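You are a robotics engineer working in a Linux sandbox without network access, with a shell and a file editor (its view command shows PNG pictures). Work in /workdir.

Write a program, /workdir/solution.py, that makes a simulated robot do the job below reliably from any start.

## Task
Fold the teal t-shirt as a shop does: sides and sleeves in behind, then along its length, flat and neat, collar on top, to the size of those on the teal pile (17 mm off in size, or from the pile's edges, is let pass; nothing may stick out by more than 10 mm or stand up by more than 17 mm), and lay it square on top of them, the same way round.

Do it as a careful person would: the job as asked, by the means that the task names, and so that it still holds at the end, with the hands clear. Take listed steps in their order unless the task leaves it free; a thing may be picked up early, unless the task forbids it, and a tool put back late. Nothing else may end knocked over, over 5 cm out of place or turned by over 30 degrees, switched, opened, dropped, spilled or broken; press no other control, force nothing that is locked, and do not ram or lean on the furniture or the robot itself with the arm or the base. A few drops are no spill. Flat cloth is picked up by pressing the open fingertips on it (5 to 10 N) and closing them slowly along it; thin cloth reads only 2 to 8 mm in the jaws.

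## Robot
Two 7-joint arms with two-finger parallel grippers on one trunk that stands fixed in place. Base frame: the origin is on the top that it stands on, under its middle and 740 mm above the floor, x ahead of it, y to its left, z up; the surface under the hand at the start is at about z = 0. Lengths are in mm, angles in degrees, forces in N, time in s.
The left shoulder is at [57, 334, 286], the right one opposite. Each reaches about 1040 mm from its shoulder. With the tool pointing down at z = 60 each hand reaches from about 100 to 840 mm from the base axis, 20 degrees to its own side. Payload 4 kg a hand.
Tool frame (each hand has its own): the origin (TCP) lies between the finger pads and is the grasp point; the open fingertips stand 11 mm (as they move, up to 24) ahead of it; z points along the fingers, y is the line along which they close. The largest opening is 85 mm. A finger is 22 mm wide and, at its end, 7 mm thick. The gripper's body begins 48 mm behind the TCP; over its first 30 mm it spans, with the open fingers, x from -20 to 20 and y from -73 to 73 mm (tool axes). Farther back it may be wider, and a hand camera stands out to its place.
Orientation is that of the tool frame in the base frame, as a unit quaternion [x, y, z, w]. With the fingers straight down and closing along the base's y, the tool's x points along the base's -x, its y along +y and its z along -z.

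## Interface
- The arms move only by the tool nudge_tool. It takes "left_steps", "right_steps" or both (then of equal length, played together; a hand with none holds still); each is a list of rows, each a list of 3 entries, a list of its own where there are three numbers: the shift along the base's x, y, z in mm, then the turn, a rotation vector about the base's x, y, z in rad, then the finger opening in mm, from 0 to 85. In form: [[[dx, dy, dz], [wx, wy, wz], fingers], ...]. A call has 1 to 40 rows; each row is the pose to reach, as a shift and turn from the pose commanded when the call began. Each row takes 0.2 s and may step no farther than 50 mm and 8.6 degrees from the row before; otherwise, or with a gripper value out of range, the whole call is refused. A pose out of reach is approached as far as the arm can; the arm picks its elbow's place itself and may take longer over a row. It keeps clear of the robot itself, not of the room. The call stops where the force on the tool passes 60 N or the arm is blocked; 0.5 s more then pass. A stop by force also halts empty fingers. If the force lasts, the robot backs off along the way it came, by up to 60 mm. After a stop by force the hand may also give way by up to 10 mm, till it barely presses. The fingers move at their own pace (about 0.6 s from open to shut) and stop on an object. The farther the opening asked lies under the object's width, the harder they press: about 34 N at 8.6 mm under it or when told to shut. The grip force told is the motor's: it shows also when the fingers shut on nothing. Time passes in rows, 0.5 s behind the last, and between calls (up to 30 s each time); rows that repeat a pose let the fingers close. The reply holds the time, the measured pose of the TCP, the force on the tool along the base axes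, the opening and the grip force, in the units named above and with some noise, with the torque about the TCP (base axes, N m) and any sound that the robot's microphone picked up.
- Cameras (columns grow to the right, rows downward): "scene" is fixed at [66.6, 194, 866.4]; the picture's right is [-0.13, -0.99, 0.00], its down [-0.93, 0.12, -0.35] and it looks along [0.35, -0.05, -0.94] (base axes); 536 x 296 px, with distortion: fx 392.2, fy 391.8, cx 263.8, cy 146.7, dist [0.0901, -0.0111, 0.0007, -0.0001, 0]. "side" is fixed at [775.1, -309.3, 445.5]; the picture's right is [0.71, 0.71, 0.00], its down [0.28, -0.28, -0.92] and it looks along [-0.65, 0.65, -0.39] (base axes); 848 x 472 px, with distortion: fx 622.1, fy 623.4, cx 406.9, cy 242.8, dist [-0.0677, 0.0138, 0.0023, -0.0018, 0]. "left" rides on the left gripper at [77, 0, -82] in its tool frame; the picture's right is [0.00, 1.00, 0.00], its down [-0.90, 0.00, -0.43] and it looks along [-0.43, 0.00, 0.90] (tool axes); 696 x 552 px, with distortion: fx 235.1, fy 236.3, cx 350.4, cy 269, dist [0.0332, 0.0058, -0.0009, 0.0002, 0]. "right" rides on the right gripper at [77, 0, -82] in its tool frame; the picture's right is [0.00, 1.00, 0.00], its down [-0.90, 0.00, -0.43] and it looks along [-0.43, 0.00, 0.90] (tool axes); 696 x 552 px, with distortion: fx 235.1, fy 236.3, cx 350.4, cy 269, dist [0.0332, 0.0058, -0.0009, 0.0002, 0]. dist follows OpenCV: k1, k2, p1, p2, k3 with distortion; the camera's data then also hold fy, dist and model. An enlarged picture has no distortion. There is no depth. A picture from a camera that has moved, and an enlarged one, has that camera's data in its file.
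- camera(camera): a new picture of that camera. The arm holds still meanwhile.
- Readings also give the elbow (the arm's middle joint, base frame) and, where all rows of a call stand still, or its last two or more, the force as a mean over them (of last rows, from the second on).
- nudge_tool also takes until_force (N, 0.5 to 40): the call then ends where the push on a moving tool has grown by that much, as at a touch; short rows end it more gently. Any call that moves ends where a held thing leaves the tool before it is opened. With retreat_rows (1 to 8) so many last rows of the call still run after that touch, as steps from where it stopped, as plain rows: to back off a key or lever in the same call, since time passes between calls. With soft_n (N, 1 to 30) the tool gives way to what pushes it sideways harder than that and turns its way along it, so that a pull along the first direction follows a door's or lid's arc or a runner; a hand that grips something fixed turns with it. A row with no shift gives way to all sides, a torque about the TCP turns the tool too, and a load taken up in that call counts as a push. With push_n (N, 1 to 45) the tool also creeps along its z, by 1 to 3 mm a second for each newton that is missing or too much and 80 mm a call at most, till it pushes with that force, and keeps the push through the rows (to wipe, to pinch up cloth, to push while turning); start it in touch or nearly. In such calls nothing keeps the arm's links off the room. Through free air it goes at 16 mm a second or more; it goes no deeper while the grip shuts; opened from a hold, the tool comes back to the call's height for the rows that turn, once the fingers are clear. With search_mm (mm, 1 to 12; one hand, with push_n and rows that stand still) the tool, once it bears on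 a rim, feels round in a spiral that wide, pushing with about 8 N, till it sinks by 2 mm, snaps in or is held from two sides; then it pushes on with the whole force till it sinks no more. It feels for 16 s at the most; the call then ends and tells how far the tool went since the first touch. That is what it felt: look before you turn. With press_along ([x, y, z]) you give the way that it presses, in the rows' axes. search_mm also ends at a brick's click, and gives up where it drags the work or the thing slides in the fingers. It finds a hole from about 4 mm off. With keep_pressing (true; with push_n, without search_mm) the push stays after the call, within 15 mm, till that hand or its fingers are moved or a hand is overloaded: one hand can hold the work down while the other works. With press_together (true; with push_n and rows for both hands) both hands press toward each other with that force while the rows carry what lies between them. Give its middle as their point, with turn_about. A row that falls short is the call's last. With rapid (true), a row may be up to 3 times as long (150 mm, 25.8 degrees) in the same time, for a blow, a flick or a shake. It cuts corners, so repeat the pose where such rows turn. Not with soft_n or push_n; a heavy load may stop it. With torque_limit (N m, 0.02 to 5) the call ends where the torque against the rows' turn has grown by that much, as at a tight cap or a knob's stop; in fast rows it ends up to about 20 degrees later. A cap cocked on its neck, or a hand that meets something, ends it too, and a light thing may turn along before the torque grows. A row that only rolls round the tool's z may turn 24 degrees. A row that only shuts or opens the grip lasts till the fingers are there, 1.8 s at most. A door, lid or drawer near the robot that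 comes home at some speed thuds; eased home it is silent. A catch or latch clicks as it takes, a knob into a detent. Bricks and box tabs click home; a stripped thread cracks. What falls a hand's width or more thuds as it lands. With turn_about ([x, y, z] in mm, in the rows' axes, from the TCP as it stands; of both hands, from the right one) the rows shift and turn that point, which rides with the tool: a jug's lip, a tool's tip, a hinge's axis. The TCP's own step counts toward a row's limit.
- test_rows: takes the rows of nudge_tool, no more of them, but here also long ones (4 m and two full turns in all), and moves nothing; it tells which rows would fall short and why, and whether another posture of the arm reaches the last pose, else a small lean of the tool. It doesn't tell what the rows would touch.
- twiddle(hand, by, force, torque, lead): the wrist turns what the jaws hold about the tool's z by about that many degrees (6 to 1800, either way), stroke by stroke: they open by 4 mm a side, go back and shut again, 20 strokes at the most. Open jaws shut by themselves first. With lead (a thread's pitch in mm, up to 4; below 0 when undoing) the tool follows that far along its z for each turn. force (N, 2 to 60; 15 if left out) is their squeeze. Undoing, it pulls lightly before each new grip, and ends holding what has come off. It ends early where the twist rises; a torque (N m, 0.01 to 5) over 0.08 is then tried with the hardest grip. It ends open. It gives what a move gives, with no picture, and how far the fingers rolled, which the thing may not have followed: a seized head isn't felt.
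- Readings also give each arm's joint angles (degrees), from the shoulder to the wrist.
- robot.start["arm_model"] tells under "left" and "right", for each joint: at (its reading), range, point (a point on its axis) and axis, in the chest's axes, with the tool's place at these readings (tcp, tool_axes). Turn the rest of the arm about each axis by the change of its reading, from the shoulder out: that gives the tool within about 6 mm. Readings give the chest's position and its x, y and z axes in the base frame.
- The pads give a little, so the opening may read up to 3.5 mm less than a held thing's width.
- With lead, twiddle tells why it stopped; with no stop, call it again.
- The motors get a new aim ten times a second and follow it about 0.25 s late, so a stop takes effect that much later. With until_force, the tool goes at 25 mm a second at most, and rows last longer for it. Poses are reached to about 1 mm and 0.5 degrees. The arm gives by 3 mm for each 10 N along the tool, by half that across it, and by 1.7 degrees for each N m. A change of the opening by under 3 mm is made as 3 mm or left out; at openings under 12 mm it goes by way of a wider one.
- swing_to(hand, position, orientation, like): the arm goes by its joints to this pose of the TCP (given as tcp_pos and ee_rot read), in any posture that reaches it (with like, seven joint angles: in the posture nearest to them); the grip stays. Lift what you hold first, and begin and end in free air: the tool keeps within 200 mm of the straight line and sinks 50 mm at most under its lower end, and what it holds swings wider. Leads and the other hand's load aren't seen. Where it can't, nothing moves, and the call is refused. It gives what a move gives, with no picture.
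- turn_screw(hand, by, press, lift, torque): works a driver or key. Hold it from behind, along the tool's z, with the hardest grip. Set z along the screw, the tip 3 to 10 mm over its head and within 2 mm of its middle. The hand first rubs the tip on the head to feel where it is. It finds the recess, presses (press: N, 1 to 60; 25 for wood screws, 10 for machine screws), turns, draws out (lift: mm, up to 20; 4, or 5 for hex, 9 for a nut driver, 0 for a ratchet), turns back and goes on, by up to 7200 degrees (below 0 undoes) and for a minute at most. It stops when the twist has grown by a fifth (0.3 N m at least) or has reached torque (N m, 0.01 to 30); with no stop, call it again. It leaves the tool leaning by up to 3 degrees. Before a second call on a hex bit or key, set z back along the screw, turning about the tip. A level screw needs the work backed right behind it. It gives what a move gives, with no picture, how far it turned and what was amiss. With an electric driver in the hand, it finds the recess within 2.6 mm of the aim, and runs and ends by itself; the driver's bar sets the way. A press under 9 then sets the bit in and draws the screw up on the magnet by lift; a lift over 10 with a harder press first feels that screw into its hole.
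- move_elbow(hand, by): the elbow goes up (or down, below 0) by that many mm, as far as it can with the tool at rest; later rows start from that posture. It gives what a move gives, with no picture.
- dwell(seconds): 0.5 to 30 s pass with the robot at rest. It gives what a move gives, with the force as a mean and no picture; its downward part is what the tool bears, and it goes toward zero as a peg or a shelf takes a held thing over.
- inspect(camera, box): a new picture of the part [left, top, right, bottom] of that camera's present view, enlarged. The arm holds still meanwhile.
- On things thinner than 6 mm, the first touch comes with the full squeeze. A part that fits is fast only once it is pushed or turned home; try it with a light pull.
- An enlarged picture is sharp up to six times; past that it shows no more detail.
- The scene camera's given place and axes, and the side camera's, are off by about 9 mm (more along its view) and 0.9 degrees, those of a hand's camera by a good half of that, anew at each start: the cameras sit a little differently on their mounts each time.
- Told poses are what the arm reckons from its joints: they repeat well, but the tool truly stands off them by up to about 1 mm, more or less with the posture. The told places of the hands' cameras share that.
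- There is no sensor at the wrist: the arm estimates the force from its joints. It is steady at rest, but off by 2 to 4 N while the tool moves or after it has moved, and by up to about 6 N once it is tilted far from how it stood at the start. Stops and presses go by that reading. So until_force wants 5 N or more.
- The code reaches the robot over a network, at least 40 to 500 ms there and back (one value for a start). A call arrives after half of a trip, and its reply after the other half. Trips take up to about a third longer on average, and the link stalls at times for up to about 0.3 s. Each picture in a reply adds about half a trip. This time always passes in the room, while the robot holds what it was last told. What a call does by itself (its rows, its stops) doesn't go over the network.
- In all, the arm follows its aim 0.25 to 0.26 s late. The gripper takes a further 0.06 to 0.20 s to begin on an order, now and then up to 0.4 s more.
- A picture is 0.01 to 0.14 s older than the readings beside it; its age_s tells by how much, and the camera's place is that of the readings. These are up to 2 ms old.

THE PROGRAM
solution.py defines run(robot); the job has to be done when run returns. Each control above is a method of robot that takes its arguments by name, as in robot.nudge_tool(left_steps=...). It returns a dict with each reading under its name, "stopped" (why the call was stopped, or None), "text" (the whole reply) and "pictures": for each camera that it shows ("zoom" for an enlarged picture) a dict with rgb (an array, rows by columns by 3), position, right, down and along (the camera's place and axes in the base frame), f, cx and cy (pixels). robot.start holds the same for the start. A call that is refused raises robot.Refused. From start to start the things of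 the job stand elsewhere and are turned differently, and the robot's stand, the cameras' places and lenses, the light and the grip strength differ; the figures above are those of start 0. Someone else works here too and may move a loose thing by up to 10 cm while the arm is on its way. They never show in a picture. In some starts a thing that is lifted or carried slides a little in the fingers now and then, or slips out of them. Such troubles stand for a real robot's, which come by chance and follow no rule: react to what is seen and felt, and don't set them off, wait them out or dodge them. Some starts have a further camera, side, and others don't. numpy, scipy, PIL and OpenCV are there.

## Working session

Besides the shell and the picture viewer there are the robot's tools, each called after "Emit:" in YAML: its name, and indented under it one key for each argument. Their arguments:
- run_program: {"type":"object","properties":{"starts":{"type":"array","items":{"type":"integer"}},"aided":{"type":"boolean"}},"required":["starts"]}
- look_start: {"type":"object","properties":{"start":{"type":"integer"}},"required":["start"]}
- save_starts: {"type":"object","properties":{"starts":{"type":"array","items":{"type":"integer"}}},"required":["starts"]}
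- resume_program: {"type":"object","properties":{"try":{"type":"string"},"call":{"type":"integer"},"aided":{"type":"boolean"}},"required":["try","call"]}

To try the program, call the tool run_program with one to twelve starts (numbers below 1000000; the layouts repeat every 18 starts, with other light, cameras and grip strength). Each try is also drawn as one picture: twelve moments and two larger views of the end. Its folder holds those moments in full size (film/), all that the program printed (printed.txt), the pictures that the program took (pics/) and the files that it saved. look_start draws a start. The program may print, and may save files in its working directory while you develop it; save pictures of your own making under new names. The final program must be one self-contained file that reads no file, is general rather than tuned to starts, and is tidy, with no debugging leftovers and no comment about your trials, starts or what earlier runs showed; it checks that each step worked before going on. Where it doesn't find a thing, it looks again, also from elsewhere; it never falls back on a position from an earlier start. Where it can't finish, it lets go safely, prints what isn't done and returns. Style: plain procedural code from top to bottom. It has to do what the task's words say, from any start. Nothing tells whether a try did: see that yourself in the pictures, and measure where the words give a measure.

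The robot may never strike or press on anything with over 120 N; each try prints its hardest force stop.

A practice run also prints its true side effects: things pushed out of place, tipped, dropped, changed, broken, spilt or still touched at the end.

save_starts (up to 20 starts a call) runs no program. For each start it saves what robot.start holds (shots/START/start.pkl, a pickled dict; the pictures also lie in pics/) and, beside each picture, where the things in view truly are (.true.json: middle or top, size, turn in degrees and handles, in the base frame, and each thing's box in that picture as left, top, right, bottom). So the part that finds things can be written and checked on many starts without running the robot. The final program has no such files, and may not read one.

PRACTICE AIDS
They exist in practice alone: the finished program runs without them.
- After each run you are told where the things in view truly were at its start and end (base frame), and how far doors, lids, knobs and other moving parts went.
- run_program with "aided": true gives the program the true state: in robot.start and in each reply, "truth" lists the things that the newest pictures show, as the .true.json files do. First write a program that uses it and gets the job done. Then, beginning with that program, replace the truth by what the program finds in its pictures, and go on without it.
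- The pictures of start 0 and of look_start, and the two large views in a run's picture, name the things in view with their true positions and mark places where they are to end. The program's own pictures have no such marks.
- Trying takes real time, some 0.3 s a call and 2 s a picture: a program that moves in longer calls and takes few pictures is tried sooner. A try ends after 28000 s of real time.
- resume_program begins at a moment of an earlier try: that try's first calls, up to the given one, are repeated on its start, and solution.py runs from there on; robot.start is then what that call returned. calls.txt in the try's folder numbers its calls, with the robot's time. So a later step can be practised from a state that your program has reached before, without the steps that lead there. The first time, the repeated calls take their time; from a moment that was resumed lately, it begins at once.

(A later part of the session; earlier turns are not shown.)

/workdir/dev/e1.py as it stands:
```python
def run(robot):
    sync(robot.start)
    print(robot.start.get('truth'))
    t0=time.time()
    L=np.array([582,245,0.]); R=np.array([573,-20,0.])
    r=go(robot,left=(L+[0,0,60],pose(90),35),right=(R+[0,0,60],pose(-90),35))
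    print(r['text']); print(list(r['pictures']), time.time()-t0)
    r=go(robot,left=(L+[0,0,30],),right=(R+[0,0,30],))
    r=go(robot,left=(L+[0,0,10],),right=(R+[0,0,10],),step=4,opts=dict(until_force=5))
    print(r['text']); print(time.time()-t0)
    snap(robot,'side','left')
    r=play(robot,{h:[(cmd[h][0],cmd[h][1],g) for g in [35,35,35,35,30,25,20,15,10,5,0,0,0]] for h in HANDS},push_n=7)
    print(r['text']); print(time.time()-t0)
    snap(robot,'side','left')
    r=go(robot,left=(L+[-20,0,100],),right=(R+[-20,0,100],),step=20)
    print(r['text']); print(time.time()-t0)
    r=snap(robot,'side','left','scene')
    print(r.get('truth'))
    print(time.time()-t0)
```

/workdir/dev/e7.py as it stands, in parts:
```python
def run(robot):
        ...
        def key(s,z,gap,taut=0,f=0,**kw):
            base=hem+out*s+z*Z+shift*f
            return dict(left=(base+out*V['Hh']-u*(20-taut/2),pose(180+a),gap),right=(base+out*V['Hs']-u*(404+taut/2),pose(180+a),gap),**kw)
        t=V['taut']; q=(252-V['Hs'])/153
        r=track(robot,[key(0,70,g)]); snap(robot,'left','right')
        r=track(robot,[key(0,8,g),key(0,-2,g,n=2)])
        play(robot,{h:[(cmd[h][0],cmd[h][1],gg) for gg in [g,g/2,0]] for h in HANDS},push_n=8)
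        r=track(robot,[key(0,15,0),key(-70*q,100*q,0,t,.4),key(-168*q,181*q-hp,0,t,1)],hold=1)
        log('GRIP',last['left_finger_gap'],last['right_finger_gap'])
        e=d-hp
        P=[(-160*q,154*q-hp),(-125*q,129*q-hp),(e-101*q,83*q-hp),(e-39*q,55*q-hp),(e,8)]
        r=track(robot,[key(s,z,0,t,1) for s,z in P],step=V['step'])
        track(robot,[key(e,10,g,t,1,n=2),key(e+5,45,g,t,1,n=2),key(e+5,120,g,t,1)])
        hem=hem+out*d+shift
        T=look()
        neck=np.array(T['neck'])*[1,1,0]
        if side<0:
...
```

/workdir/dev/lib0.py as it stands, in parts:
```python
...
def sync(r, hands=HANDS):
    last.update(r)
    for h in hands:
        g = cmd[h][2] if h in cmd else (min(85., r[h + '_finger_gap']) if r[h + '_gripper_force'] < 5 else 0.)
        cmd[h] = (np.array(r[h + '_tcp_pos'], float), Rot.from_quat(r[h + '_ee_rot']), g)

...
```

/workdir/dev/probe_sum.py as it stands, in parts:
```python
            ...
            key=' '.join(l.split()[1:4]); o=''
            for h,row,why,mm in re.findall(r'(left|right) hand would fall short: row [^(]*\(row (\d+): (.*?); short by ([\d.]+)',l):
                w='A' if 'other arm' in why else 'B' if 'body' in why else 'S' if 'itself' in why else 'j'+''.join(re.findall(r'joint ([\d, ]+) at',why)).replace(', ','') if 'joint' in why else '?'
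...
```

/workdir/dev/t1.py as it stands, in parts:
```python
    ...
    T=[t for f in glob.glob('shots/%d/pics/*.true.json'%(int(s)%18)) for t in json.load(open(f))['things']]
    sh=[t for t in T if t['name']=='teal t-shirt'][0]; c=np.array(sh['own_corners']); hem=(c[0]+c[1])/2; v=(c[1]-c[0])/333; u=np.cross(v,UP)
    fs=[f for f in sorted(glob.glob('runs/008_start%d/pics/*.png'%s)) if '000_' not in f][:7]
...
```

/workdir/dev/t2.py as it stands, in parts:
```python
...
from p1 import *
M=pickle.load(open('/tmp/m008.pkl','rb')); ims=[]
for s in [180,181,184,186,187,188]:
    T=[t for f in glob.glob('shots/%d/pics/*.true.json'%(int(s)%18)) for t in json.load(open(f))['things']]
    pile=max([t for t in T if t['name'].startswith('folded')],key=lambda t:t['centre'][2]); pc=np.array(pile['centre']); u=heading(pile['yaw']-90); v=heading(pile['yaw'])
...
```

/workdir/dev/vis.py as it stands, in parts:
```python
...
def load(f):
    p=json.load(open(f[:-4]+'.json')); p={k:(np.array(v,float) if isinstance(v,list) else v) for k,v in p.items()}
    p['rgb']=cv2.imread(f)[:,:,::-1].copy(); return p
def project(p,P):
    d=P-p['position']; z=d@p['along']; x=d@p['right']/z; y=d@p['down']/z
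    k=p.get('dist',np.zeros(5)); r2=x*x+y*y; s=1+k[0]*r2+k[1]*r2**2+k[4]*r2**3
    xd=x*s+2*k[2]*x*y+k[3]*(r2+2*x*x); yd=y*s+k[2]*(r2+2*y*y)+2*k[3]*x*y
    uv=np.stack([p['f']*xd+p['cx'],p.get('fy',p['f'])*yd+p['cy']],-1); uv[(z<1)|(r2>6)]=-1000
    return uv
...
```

```bash
cd /workdir; cat > dev/main.py <<'E'
"""Fold the teal t-shirt as a shop does and lay it on the teal pile.

The shirt lies face up, so every fold goes underneath: both hands pinch the fold line and lift it
until the part beyond hangs free, then lay the line down again so that this part trails in under
the rest. The last fold is laid down on the pile. Lengths are in mm, angles in degrees.
"""
import cv2
import numpy as np
from scipy.optimize import least_squares
from scipy.spatial import cKDTree
from scipy.spatial.transform import Rotation as Rot

HANDS = ('left', 'right')
SIGN = {'left': 1, 'right': -1}
UP = np.array([0., 0., 1.])
FINGERTIPS = 24.                 # from the TCP to the shut fingertips
AREA = (40, 700, -680, 560)      # the part of the table that is searched: x from, to, y from, to
CLOTH_Z = 3.                     # height of a flat shirt's edge
FOLD_Z = 6.                      # height of a folded edge

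SIDE_OPENING = 44.               # wide enough to catch the shirt's front and back
LENGTH_OPENING = 62.             # wide enough to catch the folded sides too
SIDE_ALLOWANCE = 2.5             # cloth that the bend of a side fold takes up
LENGTH_ALLOWANCE = 14.           # the same for the fold along the length
TAPER = 2.                       # the strip is made this much narrower a side at the shoulders
PINCH_INSET = 40.                # of the pinches for the last fold, from the strip's edges
PINCH_LEAN = {'left': 30., 'right': 14.}
TUCK = 17.                       # extra outward lean that keeps the hanging sides folded in


# ---------------------------------------------------------------- seeing

def heading(angle):
    return np.array([np.cos(np.radians(angle)), np.sin(np.radians(angle)), 0.])


def bearing(direction):
    return np.degrees(np.arctan2(direction[1], direction[0]))


def disc(radius):
    return cv2.getStructuringElement(cv2.MORPH_ELLIPSE, (2 * radius + 1, 2 * radius + 1))


def camera_pose(picture, mount):
    """Place and axes of a picture's camera, corrected by its mount's shift and turn."""
    axes = np.column_stack([picture['right'], picture['down'], picture['along']])
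    turn = Rot.from_rotvec(np.radians(mount[3:])).as_matrix()
    return np.array(picture['position']) + axes @ mount[:3], axes @ turn


def top_view(picture, mount, z):
    """The picture as a map of the plane at height z, a pixel a millimetre, with x along its rows."""
    place, axes = camera_pose(picture, mount)
    xs, ys = np.meshgrid(np.arange(*AREA[:2]), np.arange(*AREA[2:]), indexing='ij')
    rays = ((np.dstack([xs, ys, np.full(xs.shape, z)]) - place) @ axes).astype(np.float32)
    x, y = (rays[..., i] / np.maximum(rays[..., 2], 1) for i in (0, 1))
    k1, k2, p1, p2, k3 = picture.get('dist', [0] * 5)
    r2 = np.minimum(x * x + y * y, 5)
    radial = 1 + r2 * (k1 + r2 * (k2 + r2 * k3))
    bent_x = x * radial + 2 * p1 * x * y + p2 * (r2 + 2 * x * x)
    bent_y = y * radial + p1 * (r2 + 2 * y * y) + 2 * p2 * x * y
    columns = (picture['f'] * bent_x + picture['cx']).astype(np.float32)
    rows = (picture.get('fy', picture['f']) * bent_y + picture['cy']).astype(np.float32)
    rgb = cv2.GaussianBlur(np.asarray(picture['rgb'], np.float32), (0, 0), 0.7)
    return cv2.remap(rgb, columns, rows, cv2.INTER_LINEAR)


def teal_things(picture, mount, z):
    """The teal things in a picture, largest first, with their prints and what shows of their outlines."""
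    red, green, blue = cv2.split(top_view(picture, mount, z))
    tint = ((green + blue) / 2 - red) / (red + green + blue + 30)
    teal = ((tint > 0.06) & (blue < 1.5 * green) & (green < 1.6 * blue)).astype(np.uint8)
    cloth = cv2.dilate(cv2.morphologyEx(teal, cv2.MORPH_OPEN, disc(2)), disc(3)) & (tint > -0.035)
    cv2.drawContours(cloth, cv2.findContours(cloth, cv2.RETR_EXTERNAL, cv2.CHAIN_APPROX_NONE)[0], -1, 1, -1)
    count, cores = cv2.connectedComponents(cv2.erode(cloth, disc(22)))
    away = [cv2.distanceTransform((cores != i).astype(np.uint8), cv2.DIST_L2, 5) for i in range(1, count)]
    origin = np.array([AREA[0], AREA[2], z], float)
    things = []
    for distance in away:
        body = cloth & (distance <= np.min(away, axis=0)) & (distance < 120)
        contour = max(cv2.findContours(body, cv2.RETR_EXTERNAL, cv2.CHAIN_APPROX_NONE)[0], key=cv2.contourArea)
        if cv2.contourArea(contour) < 6000:
            continue
        edge = contour[:, 0, ::-1].astype(float)
        along = np.roll(edge, -6, 0) - np.roll(edge, 6, 0)
        normal = along[:, ::-1] * [1, -1] / (np.linalg.norm(along, axis=1, keepdims=True) + 1e-9)
        beside = np.clip(np.rint(edge + 4 * normal).astype(int), 0, np.array(tint.shape) - 1)
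        on_table = (tint[beside[:, 0], beside[:, 1]] < -0.06).astype(np.uint8)
        seen = cv2.erode(on_table[:, None], np.ones((7, 1), np.uint8))[:, 0] > 0
        bright = green > 1.2 * np.median(green[body > 0])
        white = np.argwhere(cv2.erode(body, disc(8)) & (tint < 0.03) & bright)
        things.append({
            'area': cv2.contourArea(contour),
            'seen': seen.mean(),
            'middle': origin + np.append(np.argwhere(body).mean(0), 0),
            'outline': origin + np.pad(edge + 0.5 * normal, ((0, 0), (0, 1))),
            'edge': origin + np.pad(edge + 0.5 * normal, ((0, 0), (0, 1)))[seen],
            'normal': np.pad(normal, ((0, 0), (0, 1)))[seen],
            'print': origin + np.append(white.mean(0), 0) if len(white) > 300 else None})
    return sorted(things, key=lambda thing: -thing['area'])


def nearest(things, place, within):
    """The thing whose middle is nearest to a place, or None."""
    distances = [np.linalg.norm((thing['middle'] - place)[:2]) for thing in things]
    return things[int(np.argmin(distances))] if things and min(distances) < within else None


def calibrate(views):
    """The hand cameras' mount errors that make all views agree on the flat shirt's outline.

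    A view is (hand, picture, the shirt as seen without correction). Also gives the share of the
    outlines that still disagrees."""
    rays, normals = [], []
    for _, picture, shirt in views:
        place, axes = camera_pose(picture, np.zeros(6))
        rays.append((shirt['edge'][::4] - place) @ axes)
        normals.append(shirt['normal'][::4])

    def outlines(errors):
        found = []
        for (hand, picture, _), ray in zip(views, rays):
            place, axes = camera_pose(picture, errors[:6] if hand == 'left' else errors[6:])
            way = ray @ axes.T
            found.append(place + way * (CLOTH_Z - place[2]) / way[:, 2:])
        return found

    def misfits(errors, pairs):
        points = outlines(errors)
        gaps = [((points[i][a] - points[j][b]) * normals[j][b]).sum(1) for i, j, a, b in pairs]
        return np.concatenate(gaps + [errors / np.tile([1, 1, 1, 0.1, 0.1, 0.1], 2)])

    errors = np.zeros(12)
    for reach in (25, 15, 8, 5):
        points, pairs = outlines(errors), []
        for j in range(len(views)):
            for i in range(j):
                distance, b = cKDTree(points[j]).query(points[i])
                a = np.flatnonzero((distance < reach) & ((normals[i] * normals[j][b]).sum(1) > 0.9))
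                pairs.append((i, j, a, b[a]))
        errors = least_squares(misfits, errors, args=(pairs,), loss='soft_l1', max_nfev=15).x
    points = outlines(errors)
    misfit = max(np.mean(cKDTree(points[0]).query(other)[0] > 8) for other in points[1:])
    return {'left': errors[:6], 'right': errors[6:]}, misfit


def line_through(x, y):
    """Slope and offset of a line through most of the points."""
    line = np.array([0., np.median(y)])
    for limit in (20, 8, 4):
        keep = np.abs(y - np.polyval(line, x)) < limit
        if keep.sum() > 10:
            line = np.polyfit(x[keep], y[keep], 1)
    return line


def measure(thing, ahead, span):
    """A garment's own frame, from its straight end and from its sides over `span` of its length.

    `ahead` points roughly from the collar to that end. The outline is given as `back` from the end
    and `across` to the left of the middle line. Gives None if too little of the edges shows."""
    if len(thing['edge']) < 200:
        return None
    square = np.degrees(np.angle(((thing['normal'] @ [1, 1j, 0]) ** 4).sum())) / 4
    angle = square + 90 * np.round((bearing(ahead) - square) / 90)
    for _ in range(4):
        ahead, side = heading(angle), heading(angle + 90)
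        along, across = (thing['edge'] - thing['middle']) @ ahead, (thing['edge'] - thing['middle']) @ side
        back = along.max() - along
        beside = (back > 15) & (back < span * back.max())
        end = (thing['normal'] @ ahead > 0.8) & (back < 45)
        flanks = [beside & (thing['normal'] @ side * sign > 0.8) for sign in (1, -1)]
        if min(part.sum() for part in flanks + [end]) < 30:
            return None
        left, right = (line_through(along[flank], across[flank]) for flank in flanks)
        slope, far = line_through(across[end], along[end])
        angle += np.degrees(0.35 * (left[0] + right[0]) - 0.3 * slope)
    middle = (np.polyval(left, far) + np.polyval(right, far)) / 2
    origin = (thing['middle'] + far * ahead + middle * side) * [1, 1, 0]
    back, across = (origin - thing['outline']) @ ahead, (thing['outline'] - origin) @ side
    return dict(thing, end=origin, ahead=ahead, side=side, back=back, across=across, length=back.max())


def edges_at(shape, start, stop):
    """Where the left and the right edge run, between two distances back from the end."""
    bands = [(shape['back'] >= back) & (shape['back'] < back + 5) for back in np.arange(start, stop, 5)]
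    spans = [(shape['across'][band].max(), shape['across'][band].min()) for band in bands if band.any()]
    return np.mean(spans, axis=0) if spans else np.zeros(2)


def ends_at(shape, across):
    """How far back the straight end and the collar end lie, at some distance from the middle line."""
    band = np.argsort(np.abs(shape['across'] - across))[:30]
    return shape['back'][band].min(), shape['back'][band].max()


def place_on(shape, back, across):
    return shape['end'] - back * shape['ahead'] + across * shape['side']


# ---------------------------------------------------------------- moving

def tool(yaw, lean=np.zeros(3)):
    """The tool pointing down; its wrist leans toward `lean`, by as many degrees as that is long."""
    down = Rot.from_euler('z', yaw, degrees=True) * Rot.from_quat([0, 1, 0, 0])
    return Rot.from_rotvec(np.radians(np.cross(UP, lean))) * down


def tip_pose(state, hand):
    turn = Rot.from_quat(state['reading'][hand + '_ee_rot'])
    return np.array(state['reading'][hand + '_tcp_pos']) + FINGERTIPS * turn.apply(UP), turn


def rows_through(state, poses, step):
    """Rows that pass through poses; each pose gives (fingertips, turn, opening) for some hands."""
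    hands = list(poses[0])
    start = {hand: tip_pose(state, hand) for hand in hands}
    at = {hand: (np.zeros(3), start[hand][1]) for hand in hands}
    rows = {hand: [] for hand in hands}
    for pose in poses:
        goal = {}
        for hand, (tip, turn, _) in pose.items():
            goal[hand] = (tip - FINGERTIPS * turn.apply(UP) - state['reading'][hand + '_tcp_pos'], turn)
        turns = {hand: (goal[hand][1] * at[hand][1].inv()).as_rotvec() for hand in hands}
        count = int(max(max(np.linalg.norm(goal[hand][0] - at[hand][0]) / step,
                            np.degrees(np.linalg.norm(turns[hand])) / 8) for hand in hands)) + 1
        for hand in hands:
            for part in np.arange(1, count + 1) / count:
                shift = at[hand][0] + part * (goal[hand][0] - at[hand][0])
                turn = Rot.from_rotvec(part * turns[hand]) * at[hand][1] * start[hand][1].inv()
                rows[hand].append([shift.tolist(), turn.as_rotvec().tolist(), float(pose[hand][2])])
        at = goal
    return {hand + '_steps': rows[hand] for hand in hands}


def move(robot, state, poses, step=45., **options):
    """Pass through poses; tells whether the hands arrived."""
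    rows = rows_through(state, poses, step)
    if len(next(iter(rows.values()))) > 40:
        return all(move(robot, state, [pose], step + 4, **options) for pose in poses)
    state['reading'] = robot.nudge_tool(**rows, **options)
    short = max(np.linalg.norm(tip_pose(state, hand)[0] - pose[0]) for hand, pose in poses[-1].items())
    return not state['reading']['stopped'] and short < 15


def must_move(robot, state, poses, step=45.):
    """As move, but tries once more for the last pose, and gives up if that fails too."""
    if not move(robot, state, poses, step) and not move(robot, state, poses[-1:], step):
        raise RuntimeError('the hands could not get where they had to go')


def in_place(state, opening, rise=0.):
    """The pose that both hands stand in, with another opening and perhaps higher up."""
    return {hand: (tip_pose(state, hand)[0] + rise * UP, tip_pose(state, hand)[1], opening) for hand in HANDS}


def thinnest_grip(state):
    return min(state['reading'][hand + '_finger_gap'] for hand in HANDS)


def down_at(x, y, z, yaw=180.):
    return np.array([x, y, z], float), tool(yaw), 85.


def photograph(robot, hand):
    return robot.camera(camera=hand)['pictures'][hand]


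def face_the_table(robot, state):
    """Turn both hands so that their cameras stand ahead of them, with room in the wrists both ways."""
    goals = {'right': ([400, -330, 350], [10, 15, 0, 100, 0, 70, -80]),
             'left': ([400, 100, 390], [0, 25, -10, 90, 5, 70, -20])}
    for hand, (position, posture) in goals.items():
        try:
            state['reading'] = robot.swing_to(hand=hand, position=position,
                                              orientation=tool(180).as_quat().tolist(), like=posture)
        except robot.Refused:
            must_move(robot, state, [{hand: down_at(*position, yaw=90)}, {hand: down_at(*position)}])


# ---------------------------------------------------------------- finding the shirt and the pile

def survey(robot, state):
    """Look at the open shirt from several sides with both hands and calibrate their cameras by it."""
    for y in (100, 170, 40):
        must_move(robot, state, [{'left': down_at(380, y, 380), 'right': down_at(400, -330, 330)}])
        picture = photograph(robot, 'left')
        things = teal_things(picture, np.zeros(6), CLOTH_Z)
        if not things or things[0]['area'] < 100000 or things[0]['seen'] < 0.8:
            continue
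        views, middle = [('left', picture, things[0])], things[0]['middle']
        y = float(np.clip(middle[1], 20, 160))
        stations = [({'left': down_at(370, y - 30, 370, 90), 'right': down_at(370, -380, 280, 90)}, HANDS),
                    ({'left': down_at(480, y + 110, 250, 135), 'right': down_at(450, -250, 220, 135)}, HANDS),
                    ({'left': down_at(450, 350, 300), 'right': down_at(400, y - 90, 340)}, ['right'])]
        for pose, hands in stations:
            must_move(robot, state, [pose])
            for hand in hands:
                picture = photograph(robot, hand)
                shirt = nearest(teal_things(picture, np.zeros(6), CLOTH_Z), middle, 220)
                if shirt and len(shirt['edge']) > 200:
                    views.append((hand, picture, shirt))
        if len(views) >= 5:
            state['mounts'], misfit = calibrate(views)
            state['shirt_place'] = middle
            if misfit < 0.25:
                return
    raise RuntimeError('the open shirt was not seen clearly')


def find_pile(robot, state):
    """Measure the pile's top shirt: its frame and size, and its height from two views of its print."""
    mount, place = state['mounts']['right'], state.get('pile_place', np.array([350., -350., 0.]))
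    for shift in (0, -90, 60):
        sights = []
        for x, y, z in ((place[0] + 110, place[1] + 90, 230), (place[0] - 10, place[1], 290)):
            must_move(robot, state, [{'left': down_at(430, 200, 330), 'right': down_at(x, y + shift, z)}])
            picture = photograph(robot, 'right')
            things = [thing for thing in teal_things(picture, mount, 25.)
                      if thing['print'] is not None and 20000 < thing['area'] < 65000 and thing['seen'] > 0.55]
            thing = nearest(things, place, 250)
            if thing:
                sights.append((camera_pose(picture, mount)[0], thing['print']))
                place = thing['middle']
        if len(sights) < 2:
            continue
        (a, to_a), (b, to_b) = sights
        reach = np.linalg.lstsq(np.column_stack([to_a - a, b - to_b]), b - a, rcond=None)[0]
        top = (a + reach[0] * (to_a - a))[2]
        thing = nearest(teal_things(picture, mount, top - 10), place, 60)
        if not thing or thing['print'] is None or not 10 < top < 120:
            continue
        pile = measure(thing, thing['print'] - thing['middle'], 0.8)
        if pile:
            state['pile_place'] = place
            return dict(pile, top=top, width=np.ptp(edges_at(pile, 0.6 * pile['length'], 0.85 * pile['length'])))
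    raise RuntimeError('the teal pile was not found')


def find_shirt(robot, state, z, span):
    """Measure the shirt from above, as it lies now."""
    for shift in ((0, 0), (-30, 50), (30, -50)):
        x, y = np.clip(state['shirt_place'][:2] + shift + (15, 0), (330, -40), (430, 220))
        must_move(robot, state, [{'left': down_at(x, y, 385), 'right': down_at(340, -330, 260)}])
        things = teal_things(photograph(robot, 'left'), state['mounts']['left'], z)
        thing = nearest([thing for thing in things if thing['area'] > 55000], state['shirt_place'], 250)
        if not thing:
            continue
        state['shirt_place'] = thing['middle']
        if thing['seen'] > 0.85 and thing['print'] is not None:
            shirt = measure(thing, thing['middle'] - thing['print'], span)
            if shirt:
                return shirt
    raise RuntimeError('the shirt was not found lying face up')


def still_there(robot, state, shirt):
    """Whether the edges that the hands see close by are where the shirt was measured."""
    gaps = []
    for hand in HANDS:
        picture = photograph(robot, hand)
        for thing in teal_things(picture, state['mounts'][hand], shirt['middle'][2]):
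            close = np.linalg.norm((thing['edge'] - tip_pose(state, hand)[0])[:, :2], axis=1) < 130
            gaps.extend(cKDTree(shirt['outline']).query(thing['edge'][close])[0])
    return len(gaps) > 60 and np.mean(np.array(gaps) > 10) < 0.35


# ---------------------------------------------------------------- folding

def pinch(robot, state, grip, opening, enough):
    """Press the open fingertips on the cloth and shut them; tells whether enough plies were caught.

    grip(height, opening) gives both hands' pose over the places to pinch."""
    for width in (opening, opening + 10):
        touch = 2 - 3 * (width / 52) ** 2 - 2 * (width < 50)
        move(robot, state, [grip(12, width)])
        move(robot, state, [grip(touch, width)], 7.)
        rows = [[[0, 0, 0], [0, 0, 0], gap] for gap in (width, width / 2, 0)]
        state['reading'] = robot.nudge_tool(left_steps=rows, right_steps=rows, push_n=8.5, press_along=[0, 0, -1])
        if thinnest_grip(state) >= (enough if width == opening else 2.8):
            return True
        move(robot, state, [in_place(state, width)])
        move(robot, state, [in_place(state, width, 20)])
    return False


def side_pinches(shirt, whole, half, sign):
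    """The two places on a side's fold line that are pinched, at the hem and at the shoulder."""
    lines = np.array([half + TAPER, half - TAPER]) * sign
    if sign > 0:
        hem_edges = edges_at(shirt, 15, 70)
        shoulder_edges = edges_at(shirt, whole['length'] - 120, whole['length'] - 50)
        lines = np.array([hem_edges[1], shoulder_edges[1]]) + 2 * lines - SIDE_ALLOWANCE
        lines[0] = min(lines[0], hem_edges[0] - (whole['half'] - half - TAPER) + 5)
    return {'left': place_on(shirt, ends_at(shirt, lines[0])[0] + 20, lines[0]),
            'right': place_on(shirt, ends_at(shirt, lines[1])[1] - 22, lines[1])}


def fold_side(robot, state, shirt, whole, half, sign):
    """Fold one side and its sleeve in behind; sign is 1 for the robot's left and -1 for its right."""
    places = side_pinches(shirt, whole, half, sign)
    ahead, out = shirt['ahead'], sign * shirt['side']
    turn = tool(180 + bearing(ahead))

    def grip(z, opening=0., outward=0., taut=0., shift=np.zeros(3)):
        return {hand: (places[hand] + z * UP + outward * out + SIGN[hand] * taut * ahead + shift, turn, opening)
                for hand in HANDS}

    must_move(robot, state, [grip(190, SIDE_OPENING), grip(35, SIDE_OPENING)])
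    if not still_there(robot, state, shirt) or not pinch(robot, state, grip, SIDE_OPENING, 2.8):
        must_move(robot, state, [grip(150, SIDE_OPENING)])
        return False

    ridge = SIDE_OPENING / 2 - 3
    flap = whole['span'] - half
    arc = [(-0.46, 0.78), (-1.10, 1.18), (-1.05, 1.01), (-0.82, 0.84), (-0.53, 0.54), (-0.17, 0.36)]
    poses = [grip(15)] + [grip(high * flap - ridge, 0, wide * flap, 6) for wide, high in arc]
    drag, shift = 25., np.zeros(3)
    if sign < 0:
        # The first fold also draws the shirt to where the right hand reaches its other shoulder well.
        drag = np.clip(min(places['right'][1] + 60, places['left'][1] + 100), 25, 110)
        shift[0] = np.clip(175 - places['right'][0], 0, 0.5 * drag)
    poses += [grip(26, 0, 10 - ridge, 6), grip(18, 0, drag - 8 - ridge, 6, shift), grip(8, 0, drag - ridge, 6, shift)]
    held = move(robot, state, poses, 36.) and thinnest_grip(state) > 1
    move(robot, state, [in_place(state, SIDE_OPENING, 2)] * 2 + [in_place(state, SIDE_OPENING, 45)], 20.)
    must_move(robot, state, [in_place(state, SIDE_OPENING, 100)])
    state['shirt_place'] = state['shirt_place'] + (drag - 30) * out + shift
    return held


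def sticks_out(shirt, half, sign):
    """Whether cloth lies well beyond a side's fold line, judged from the print in the chest's middle."""
    middle = (shirt['print'] - shirt['end']) @ shirt['side']
    return (sign * (shirt['across'] - middle)).max() > half + 32


def fold_sides(robot, state, pile):
    """Fold both sides in, to the pile's width; gives the strip that is left."""
    shirt = find_shirt(robot, state, CLOTH_Z, 0.5)
    whole = {'length': shirt['length'], 'half': np.ptp(edges_at(shirt, 20, 150)) / 2,
             'span': np.ptp(shirt['across']) / 2}
    half = pile['width'] / 2 + SIDE_ALLOWANCE
    for sign, name in ((-1, 'right'), (1, 'left')):
        for _ in range(4):
            fold_side(robot, state, shirt, whole, half, sign)
            shirt = find_shirt(robot, state, FOLD_Z, 0.5 if sign < 0 else 0.85)
            if not sticks_out(shirt, half, sign):
                break
        else:
            raise RuntimeError(f'the {name} side and sleeve could not be folded in')
    return shirt


def hanging(middle, ahead, z, spread, opening=0., tuck=0., tilts=(0., 0.)):
    """Both hands on the fold across the shirt, wrists leaning apart and tilted toward `ahead`."""
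    side, pose = np.cross(UP, ahead), {}
    for hand, tilt in zip(HANDS, tilts):
        lean = PINCH_LEAN[hand] + tuck
        turn = Rot.from_rotvec(np.radians(tilt) * side) * tool(bearing(side), SIGN[hand] * lean * side)
        tip = middle + SIGN[hand] * (spread - 0.28 * tuck) * side + (z + 11 * np.sin(np.radians(lean))) * UP
        pose[hand] = (tip, turn, opening)
    return pose


def way_to_pile(robot, state, start, pile, drop, spread):
    """Poses that carry the hanging shirt to the pile, and those that lay it down, within reach."""
    ridge = LENGTH_OPENING / 2 - 4
    ways = []
    for back, low, tilts in ((20, -18, (25, 35)), (8, -10, (25, 40)), (8, -10, (15, 35)), (8, -10, (35, 45)),
                             (-5, 5, (25, 40)), (-5, 5, (10, 30)), (-15, 15, (30, 45))):
        tilts, top = np.array(tilts), pile['top'] + 5

        def over(back, z, share, tuck=TUCK):
            return hanging(place_on(pile, back - 3, 0), pile['ahead'], top + z, spread, 0, tuck,
                           share * tilts + (1 - share) * np.array([0, 20]))

        carry = [over(pile['length'] + back, drop + 45, 1), over(pile['length'] + back, drop + low - 15, 1)]
        lay = [over(0.77 * pile['length'], 0.76 * drop, 0.8), over(0.4 * pile['length'], 0.43 * drop, 0.4),
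               over(ridge, 18, 0, 0)]
        text = robot.test_rows(**rows_through_few(state, [start] + carry + lay))['text']
        if 'fall short' not in text:
            return carry, lay
        ways.append((carry, lay))
    return ways[-1]


def rows_through_few(state, poses):
    """One long row for each pose, for a test of reach."""
    rows = {hand + '_steps': [] for hand in HANDS}
    for pose in poses:
        for hand, (tip, turn, opening) in pose.items():
            shift = tip - FINGERTIPS * turn.apply(UP) - state['reading'][hand + '_tcp_pos']
            twist = (turn * tip_pose(state, hand)[1].inv()).as_rotvec()
            rows[hand + '_steps'].append([shift.tolist(), twist.tolist(), float(opening)])
    return rows


def fold_onto_pile(robot, state, strip, pile):
    """Fold the strip along its length and lay it on the pile; tells whether it was picked up."""
    line = strip['length'] - pile['length'] - LENGTH_ALLOWANCE
    left, right = edges_at(strip, line - 40, line + 40)
    middle, ahead = place_on(strip, line, (left + right) / 2), strip['ahead']
    spread = (left - right) / 2 - PINCH_INSET
    drop = strip['length'] - line - (LENGTH_OPENING / 2 - 4)

    def grip(z, opening):
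        return hanging(middle, ahead, z, spread, opening)

    must_move(robot, state, [hanging(middle, ahead, 220, 130, LENGTH_OPENING), grip(60, LENGTH_OPENING)])
    lifted = hanging(middle, ahead, pile['top'] + drop + 30, spread + 2, 0, TUCK)
    carry, lay = way_to_pile(robot, state, lifted, pile, drop, spread + 2)
    if not still_there(robot, state, strip) or not pinch(robot, state, grip, LENGTH_OPENING, 5.5):
        must_move(robot, state, [hanging(middle, ahead, 220, 130, LENGTH_OPENING)])
        return False

    move(robot, state, [grip(20, 0), hanging(middle, ahead, 130, spread + 2, 0, TUCK), lifted], 36.)
    if thinnest_grip(state) < 1:
        raise RuntimeError('the shirt slipped from the fingers as it was lifted')
    photograph(robot, 'left')
    move(robot, state, carry[:1], 40.)
    photograph(robot, 'left'), photograph(robot, 'right')
    move(robot, state, carry[1:], 40.)
    if thinnest_grip(state) < 1:
        raise RuntimeError('the shirt slipped from the fingers on the way to the pile')
    must_move(robot, state, lay, 36.)
    loose = in_place(state, 44, 4)
    clear = {hand: (tip + 36 * UP + 10 * pile['ahead'], turn, 44) for hand, (tip, turn, _) in loose.items()}
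    move(robot, state, [loose, loose, clear], 20.)
    must_move(robot, state, [hanging(place_on(pile, 40, 0), pile['ahead'], pile['top'] + 165, 110, 44)])
    return True


def check_result(robot, state, pile):
    """Look at the folded shirt from above; gives what is amiss with it."""
    place = place_on(pile, pile['length'] / 2 - 5, 0)
    must_move(robot, state, [{'left': down_at(430, 100, 300, 90),
                              'right': down_at(place[0], place[1], pile['top'] + 230, 180 + bearing(pile['ahead']))}])
    things = teal_things(photograph(robot, 'right'), state['mounts']['right'], pile['top'] + 18)
    packet = nearest(things, place, 120)
    if not packet or packet['print'] is None:
        return ['the shirt does not show face up on the pile']
    back, across = (pile['end'] - packet['outline']) @ pile['ahead'], (packet['outline'] - pile['end']) @ pile['side']
    beyond = {'folded': -back.min(), 'collar': back.max() - pile['length'],
              'left': across.max() - pile['width'] / 2, 'right': -across.min() - pile['width'] / 2}
    beyond_size = {'length': beyond['folded'] + beyond['collar'], 'width': beyond['left'] + beyond['right']}
    return ([f"its {name} edge is {value:+.0f} mm from the pile's" for name, value in beyond.items() if abs(value) > 17]
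            + [f"its {name} is {value:+.0f} mm off the pile's" for name, value in beyond_size.items() if abs(value) > 17])


def let_go(robot, state):
    """Set down whatever the hands hold and take them clear of it."""
    try:
        if min(tip_pose(state, hand)[0][2] for hand in HANDS) > 80 and thinnest_grip(state) < 15:
            move(robot, state, [in_place(state, 0, 80 - min(tip_pose(state, hand)[0][2] for hand in HANDS))], 30.)
        move(robot, state, [in_place(state, 60)] * 2)
        move(robot, state, [in_place(state, 60, max(0, 200 - min(tip_pose(state, hand)[0][2] for hand in HANDS)))])
    except robot.Refused as refusal:
        print('The hands could not be taken clear:', refusal)


def run(robot):
    state = {'reading': robot.start}
    try:
        face_the_table(robot, state)
        survey(robot, state)
        pile = find_pile(robot, state)
        strip = fold_sides(robot, state, pile)
        for _ in range(3):
            pile = find_pile(robot, state)
            if fold_onto_pile(robot, state, strip, pile):
                break
            strip = find_shirt(robot, state, FOLD_Z, 0.85)
        else:
            raise RuntimeError('the shirt could not be picked up for the fold along its length')
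        faults = check_result(robot, state, pile)
    except (RuntimeError, robot.Refused) as trouble:
        print('Not done: the shirt is not folded onto the pile, because', trouble)
        let_go(robot, state)
        return
    if faults:
        print('Not done as asked: the shirt lies on the pile, but', '; '.join(faults))
    else:
        print('The shirt is folded and lies square on the pile.')
E
cat > dev/t3.py <<'E'
import sys,glob,json,time,pickle; sys.path.insert(0,'dev')
from vis import load
from main import *
M=pickle.load(open('/tmp/m008.pkl','rb'))
np.set_printoptions(precision=1,suppress=True,linewidth=200)
for s in [180,181,182,183,184,185,186,187,188,189,191]:
    T=[t for f in glob.glob('shots/%d/pics/*.true.json'%(int(s)%18)) for t in json.load(open(f))['things']]
    sh=[t for t in T if t['name']=='teal t-shirt'][0]; c=np.array(sh['own_corners']); hem=(c[0]+c[1])/2; v=(c[1]-c[0])/333; u=np.cross(v,UP)
    pile=max([t for t in T if t['name'].startswith('folded')],key=lambda t:t['centre'][2]); pc=np.array(pile['centre']); pu=heading(pile['yaw']-90); pv=heading(pile['yaw'])
    L=[load(f) for f in sorted(glob.glob('runs/008_start%d/pics/*left.png'%s))[1:]]; R=[load(f) for f in sorted(glob.glob('runs/008_start%d/pics/*right.png'%s))[1:]]
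    t=teal_things(L[0],M[s]['left'],3.)[0]; S=measure(t,t['middle']-t['print'],.5)
    whole = {'length': S['length'], 'half': np.ptp(edges_at(S, 20, 150)) / 2,'span': np.ptp(S['across']) / 2}
    print(s,'shirt',np.array([(S['end']-hem)@u,(S['end']-hem)@v,bearing(S['ahead'])-bearing(u),*whole.values(),(S['print']-S['end'])@S['side'],*ends_at(S,-92)]),end=' ')
    t=nearest(teal_things(R[0],M[s]['right'],26.),pc,60); P=measure(t,t['print']-t['middle'],.8)
    print('pile',np.array([(P['end']-pc)@pu,(P['end']-pc)@pv,bearing(P['ahead'])-bearing(pu),P['length'],np.ptp(edges_at(P,.6*P['length'],.85*P['length'])),t['seen']]))
    st={'mounts':M[s]}
    t=teal_things(L[4],M[s]['left'],6.)[0]; H=measure(t,t['middle']-t['print'],.5); pp=side_pinches(H,whole,90,1)
    print('    half',round(t['seen'],2),np.array([bearing(H['ahead'])-bearing(u),H['length'],*edges_at(H,15,70),(H['print']-H['end'])@H['side']]),sticks_out(H,90,-1),sticks_out(H,90,1),pp['left'][:2],pp['right'][:2],end=' ')
    t=teal_things(L[6],M[s]['left'],6.)[0]; H=measure(t,t['middle']-t['print'],.85)
    print('strip',np.array([H['length']]+[np.ptp(edges_at(H,a,a+40)) for a in (10,190,360)]),sticks_out(H,90,-1),sticks_out(H,90,1))
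E
python3 dev/t3.py
```

```text
180 shirt [ -0.3   0.5  -0.  445.7 165.3 257.7  -1.   -0.6 429. ] pile [112.1   2.5   0.4 221.8 184.9   1. ]
    half 1.0 [   1.4  439.7  117.3 -116.6  -36.3] False True [568.5 176.3] [183.6 181.1] strip [441.5 170.8 173.6 176.1] False False
181 shirt [ -1.1   0.5   0.  443.2 165.  255.9  -0.9  -0.5 425.9] pile [111.2   2.4   0.4 220.3 185.5   1. ]
    half 1.0 [   2.5  436.2  121.8 -121.4  -36.8] False True [552.5 200.6] [176.8 161.6] strip [436.4 170.6 167.4 168.2] False False
182 shirt [  1.2  -1.8  -0.2 446.9 166.  258.8  -1.   -0.5 429.9] pile [110.4  -2.2  -0.3 222.6 192.7   1. ]
    half 0.99 [   2.3  437.9  125.2 -124.4  -34.4] False True [580.2 120.5] [201.2 163.7] strip [440.7 180.8 175.  174.7] False False
183 shirt [  0.8  -0.4  -0.  445.5 165.5 258.6  -0.7  -0.7 429.7] pile [110.9   2.1   0.8 221.3 184.8   1. ]
    half 1.0 [  -0.5  438.   113.7 -111.8  -34. ] False True [571.8  78.6] [190.8 100.2] strip [441.5 170.9 167.1 166.2] False False
184 shirt [  0.9  -0.6  -0.1 446.8 165.9 258.7  -0.8  -0.5 429.6] pile [111.5  -2.7  -0.8 223.2 194.1   1. ]
    half 1.0 [   2.8  444.9  124.9 -124.3  -33.7] False True [570.6 115.8] [195.8 133.4] strip [442.3 165.5 169.4 173.7] False False
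185 shirt [  1.4   0.4   0.1 446.8 166.  257.7  -1.   -0.4 429.8] pile [112.    2.5   0.4 223.  185.7   1. ]
    half 0.98 [   0.7  439.6  128.  -127.3  -36.4] False True [564.8 193.8] [184.2 177.7] strip [440.8 186.3 175.3 168.1] False False
186 shirt [ -0.   -2.2  -0.2 446.1 165.9 257.7  -0.8  -0.6 430. ] pile [110.2   1.7   0.4 221.6 185.3   1. ]
    half 0.99 [   2.2  437.   125.9 -125.4  -35.7] False True [556.6 152.7] [184.3  97.9] strip [437.7 167.  164.2 161.8] False False
187 shirt [  1.5   0.5   0.1 446.2 165.8 257.5  -0.8  -0.1 428.8] pile [112.   -0.2  -0.3 221.3 193.6   1. ]
    half 1.0 [   1.8  437.7  123.9 -123.5  -34.9] False True [565.3 178.5] [184.3 165.2] strip [440.4 175.  162.1 161. ] False False
188 shirt [  0.2  -2.3  -0.1 445.9 165.5 258.2  -0.5  -0.4 428.9] pile [110.7  -0.7   0.2 222.1 190.7   1. ]
    half 1.0 [   1.9  438.3  124.8 -124.3  -36.1] False True [566.2 107.3] [184.   77.4] strip [440.7 173.9 166.  168.6] False False
189 shirt [ -0.7   1.4  -0.  445.8 165.8 257.9  -1.   -0.6 429.3] pile [111.3   1.2   0.5 221.2 189.8   1. ]
    half 1.0 [   3.2  435.7  127.8 -127.5  -35.2] False True [551.2 179.9] [176.7 143.1] strip [439.9 177.3 171.9 175.4] False False
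191 shirt [ -0.1   0.3  -0.  446.7 166.1 258.5  -0.5  -0.7 429.3] pile [110.9   1.7   0.  222.3 187.8   1. ]
    half 0.99 [   0.2  438.7  119.3 -119.   -38.3] False True [565.5 173.8] [186.  155.7] strip [439.4 174.9 181.6 182.4] False False
```

```bash
cd /workdir; python3 - <<'E'
s=open('dev/main.py').read()
s=s.replace("SIDE_ALLOWANCE = 2.5             # cloth","SIDE_ALLOWANCE = 5.              # cloth")
s=s.replace("TAPER = 2.   ","SPREADING = 6.                   # the strip grows this much wider as it is laid on the pile\nTAPER = 2.   ")
s=s.replace("half = pile['width'] / 2 + SIDE_ALLOWANCE","half = (pile['width'] - SPREADING) / 2 + SIDE_ALLOWANCE")
s=s.replace("PINCH_INSET = 40. ","PINCH_INSET = 36. ")
s=s.replace("[(-0.46, 0.78), (-1.10, 1.18), (-1.05, 1.01), (-0.82, 0.84), (-0.53, 0.54), (-0.17, 0.36)]","[(-0.44, 0.74), (-1.06, 1.14), (-1.01, 0.97), (-0.79, 0.82), (-0.62, 0.53), (-0.27, 0.36)]")
open('dev/main.py','w').write(s)
E
cat > dev/wrap.py <<'E'


# ======== development wrapper
import time as _time
_STARTS = [[371,119],[301,131],[339,79],[387,34],[322,59],[324,143],[320,54],[352,103],[342,27],[299,94],[301,80],[370,96],[355,99],[361,96],[344,73],[386,96],[381,65],[322,71]]
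def _log(*a):
    with open('log.txt', 'a') as f: print(*a, file=f)
class _Proxy:
    def __init__(s, robot): s.r = robot; s.start = robot.start; s.Refused = robot.Refused; s.truth = {}; s.n = 0; s.t0 = _time.time()
    def __getattr__(s, name):
        def call(**kw):
            r = getattr(s.r, name)(**kw); s.n += 1
            for t in r.get('truth', []):
                if t['name'] == 'teal t-shirt': s.truth['shirt'] = t
                elif t['name'].startswith('folded') and t['centre'][2] > 20: s.truth['pile'] = t
            extra = [l for l in r['text'].split('\n') if not l.startswith(('left_', 'right_', 'chest', 'clock', 'left joints', 'right joints'))]
            if name == 'test_rows': _log(s.n, 'TEST', extra); return r
            if name == 'camera': _log(s.n, 'camera', kw); return r
            _log(s.n, name[:5], 't=%.1f' % r['clock'], *['| %s %.0f,%.0f,%.1f Fz%.1f gap %.1f/%.0f' % (h[0], *r[h + '_tcp_pos'], r[h + '_ft_force'][2], r[h + '_finger_gap'], r[h + '_gripper_force']) for h in HANDS], 'STOP ' + str(r['stopped']) if r['stopped'] else '', 'TEXT ' + str(extra) if extra else '')
            return r
        return call
def _trace(name, show):
    f = globals()[name]
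    def g(*a, **k):
        out = f(*a, **k); _log('##', name, show(out, *a)); return out
    globals()[name] = g
def _r(v): return np.round(np.array(v, float), 1).tolist()
def _rel(P, o, u):
    P = np.array(P, float); return np.round(np.c_[(P - o) @ u, (P - o) @ np.cross(UP, u), P[:, 2]]).astype(int).tolist()
def _shirt(o, robot, *a):
    T = robot.truth.get('shirt')
    return _r([*o['end'][:2], bearing(o['ahead']), o['length'], o['seen']]), 'widths', _r([np.ptp(edges_at(o, b, b + 40)) for b in (10, 190, 360)]), 'print', _r((o['print'] - o['end']) @ o['side']), (_rel(T['own_corners'] + [T['neck']], o['end'], o['ahead']), T['top_z']) if T else ''
def _pile(o, robot, *a):
    T = robot.truth.get('pile'); e = ''
    if T: e = _rel([o['end']], np.array(T['centre']), heading(T['yaw'] - 90)), _r(bearing(o['ahead']) - T['yaw'] + 90)
    return _r([*o['end'][:2], bearing(o['ahead']), o['length'], o['width'], o['top'], o['seen']]), e
def _end(o, robot, state, pile):
    import pickle; pickle.dump((state['mounts'], pile), open('state.pkl', 'wb'))
    T = robot.truth.get('shirt'); P = robot.truth.get('pile')
    if not T or not P: return o
    c, u = np.array(P['centre']) * [1, 1, 0], heading(P['yaw'] - 90)
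    return o, 'END', _rel(T['own_corners'] + [T['neck']], c, u), _rel(T['corners'], c, u), T['top_z'], round(_time.time() - robot.t0)
_trace('calibrate', lambda o, v: (len(v), _r(o[0]['left']), _r(o[0]['right']), round(o[1], 2)))
_trace('find_shirt', _shirt); _trace('find_pile', _pile); _trace('check_result', _end)
_trace('still_there', lambda o, *a: o); _trace('fold_side', lambda o, *a: o)
_trace('pinch', lambda o, robot, state, *a: (o, [state['reading'][h + '_finger_gap'] for h in HANDS]))
_run = run
def run(robot):
    T = [t for t in robot.start.get('truth', []) if t['name'] == 'teal t-shirt']
    if T:
        k = int(np.argmin([np.hypot(T[0]['centre'][0] - a, T[0]['centre'][1] - b) for a, b in _STARTS]))
        globals().update(_VARIANTS.get(k, {})); _log('layout', k, _VARIANTS.get(k, {}))
    _run(_Proxy(robot))
E
cat > dev/var.py <<'E'
_VARIANTS = {12: dict(TUCK=22.), 14: dict(PINCH_INSET=28.), 16: dict(PINCH_INSET=44.), 1: dict(TUCK=12.), 2: dict(LENGTH_OPENING=70.), 7: dict(TAPER=0.), 5: dict(TAPER=4.)}
E
cat dev/main.py dev/wrap.py dev/var.py > solution.py; python3 -c "import solution"
```

```text
(no output)
```

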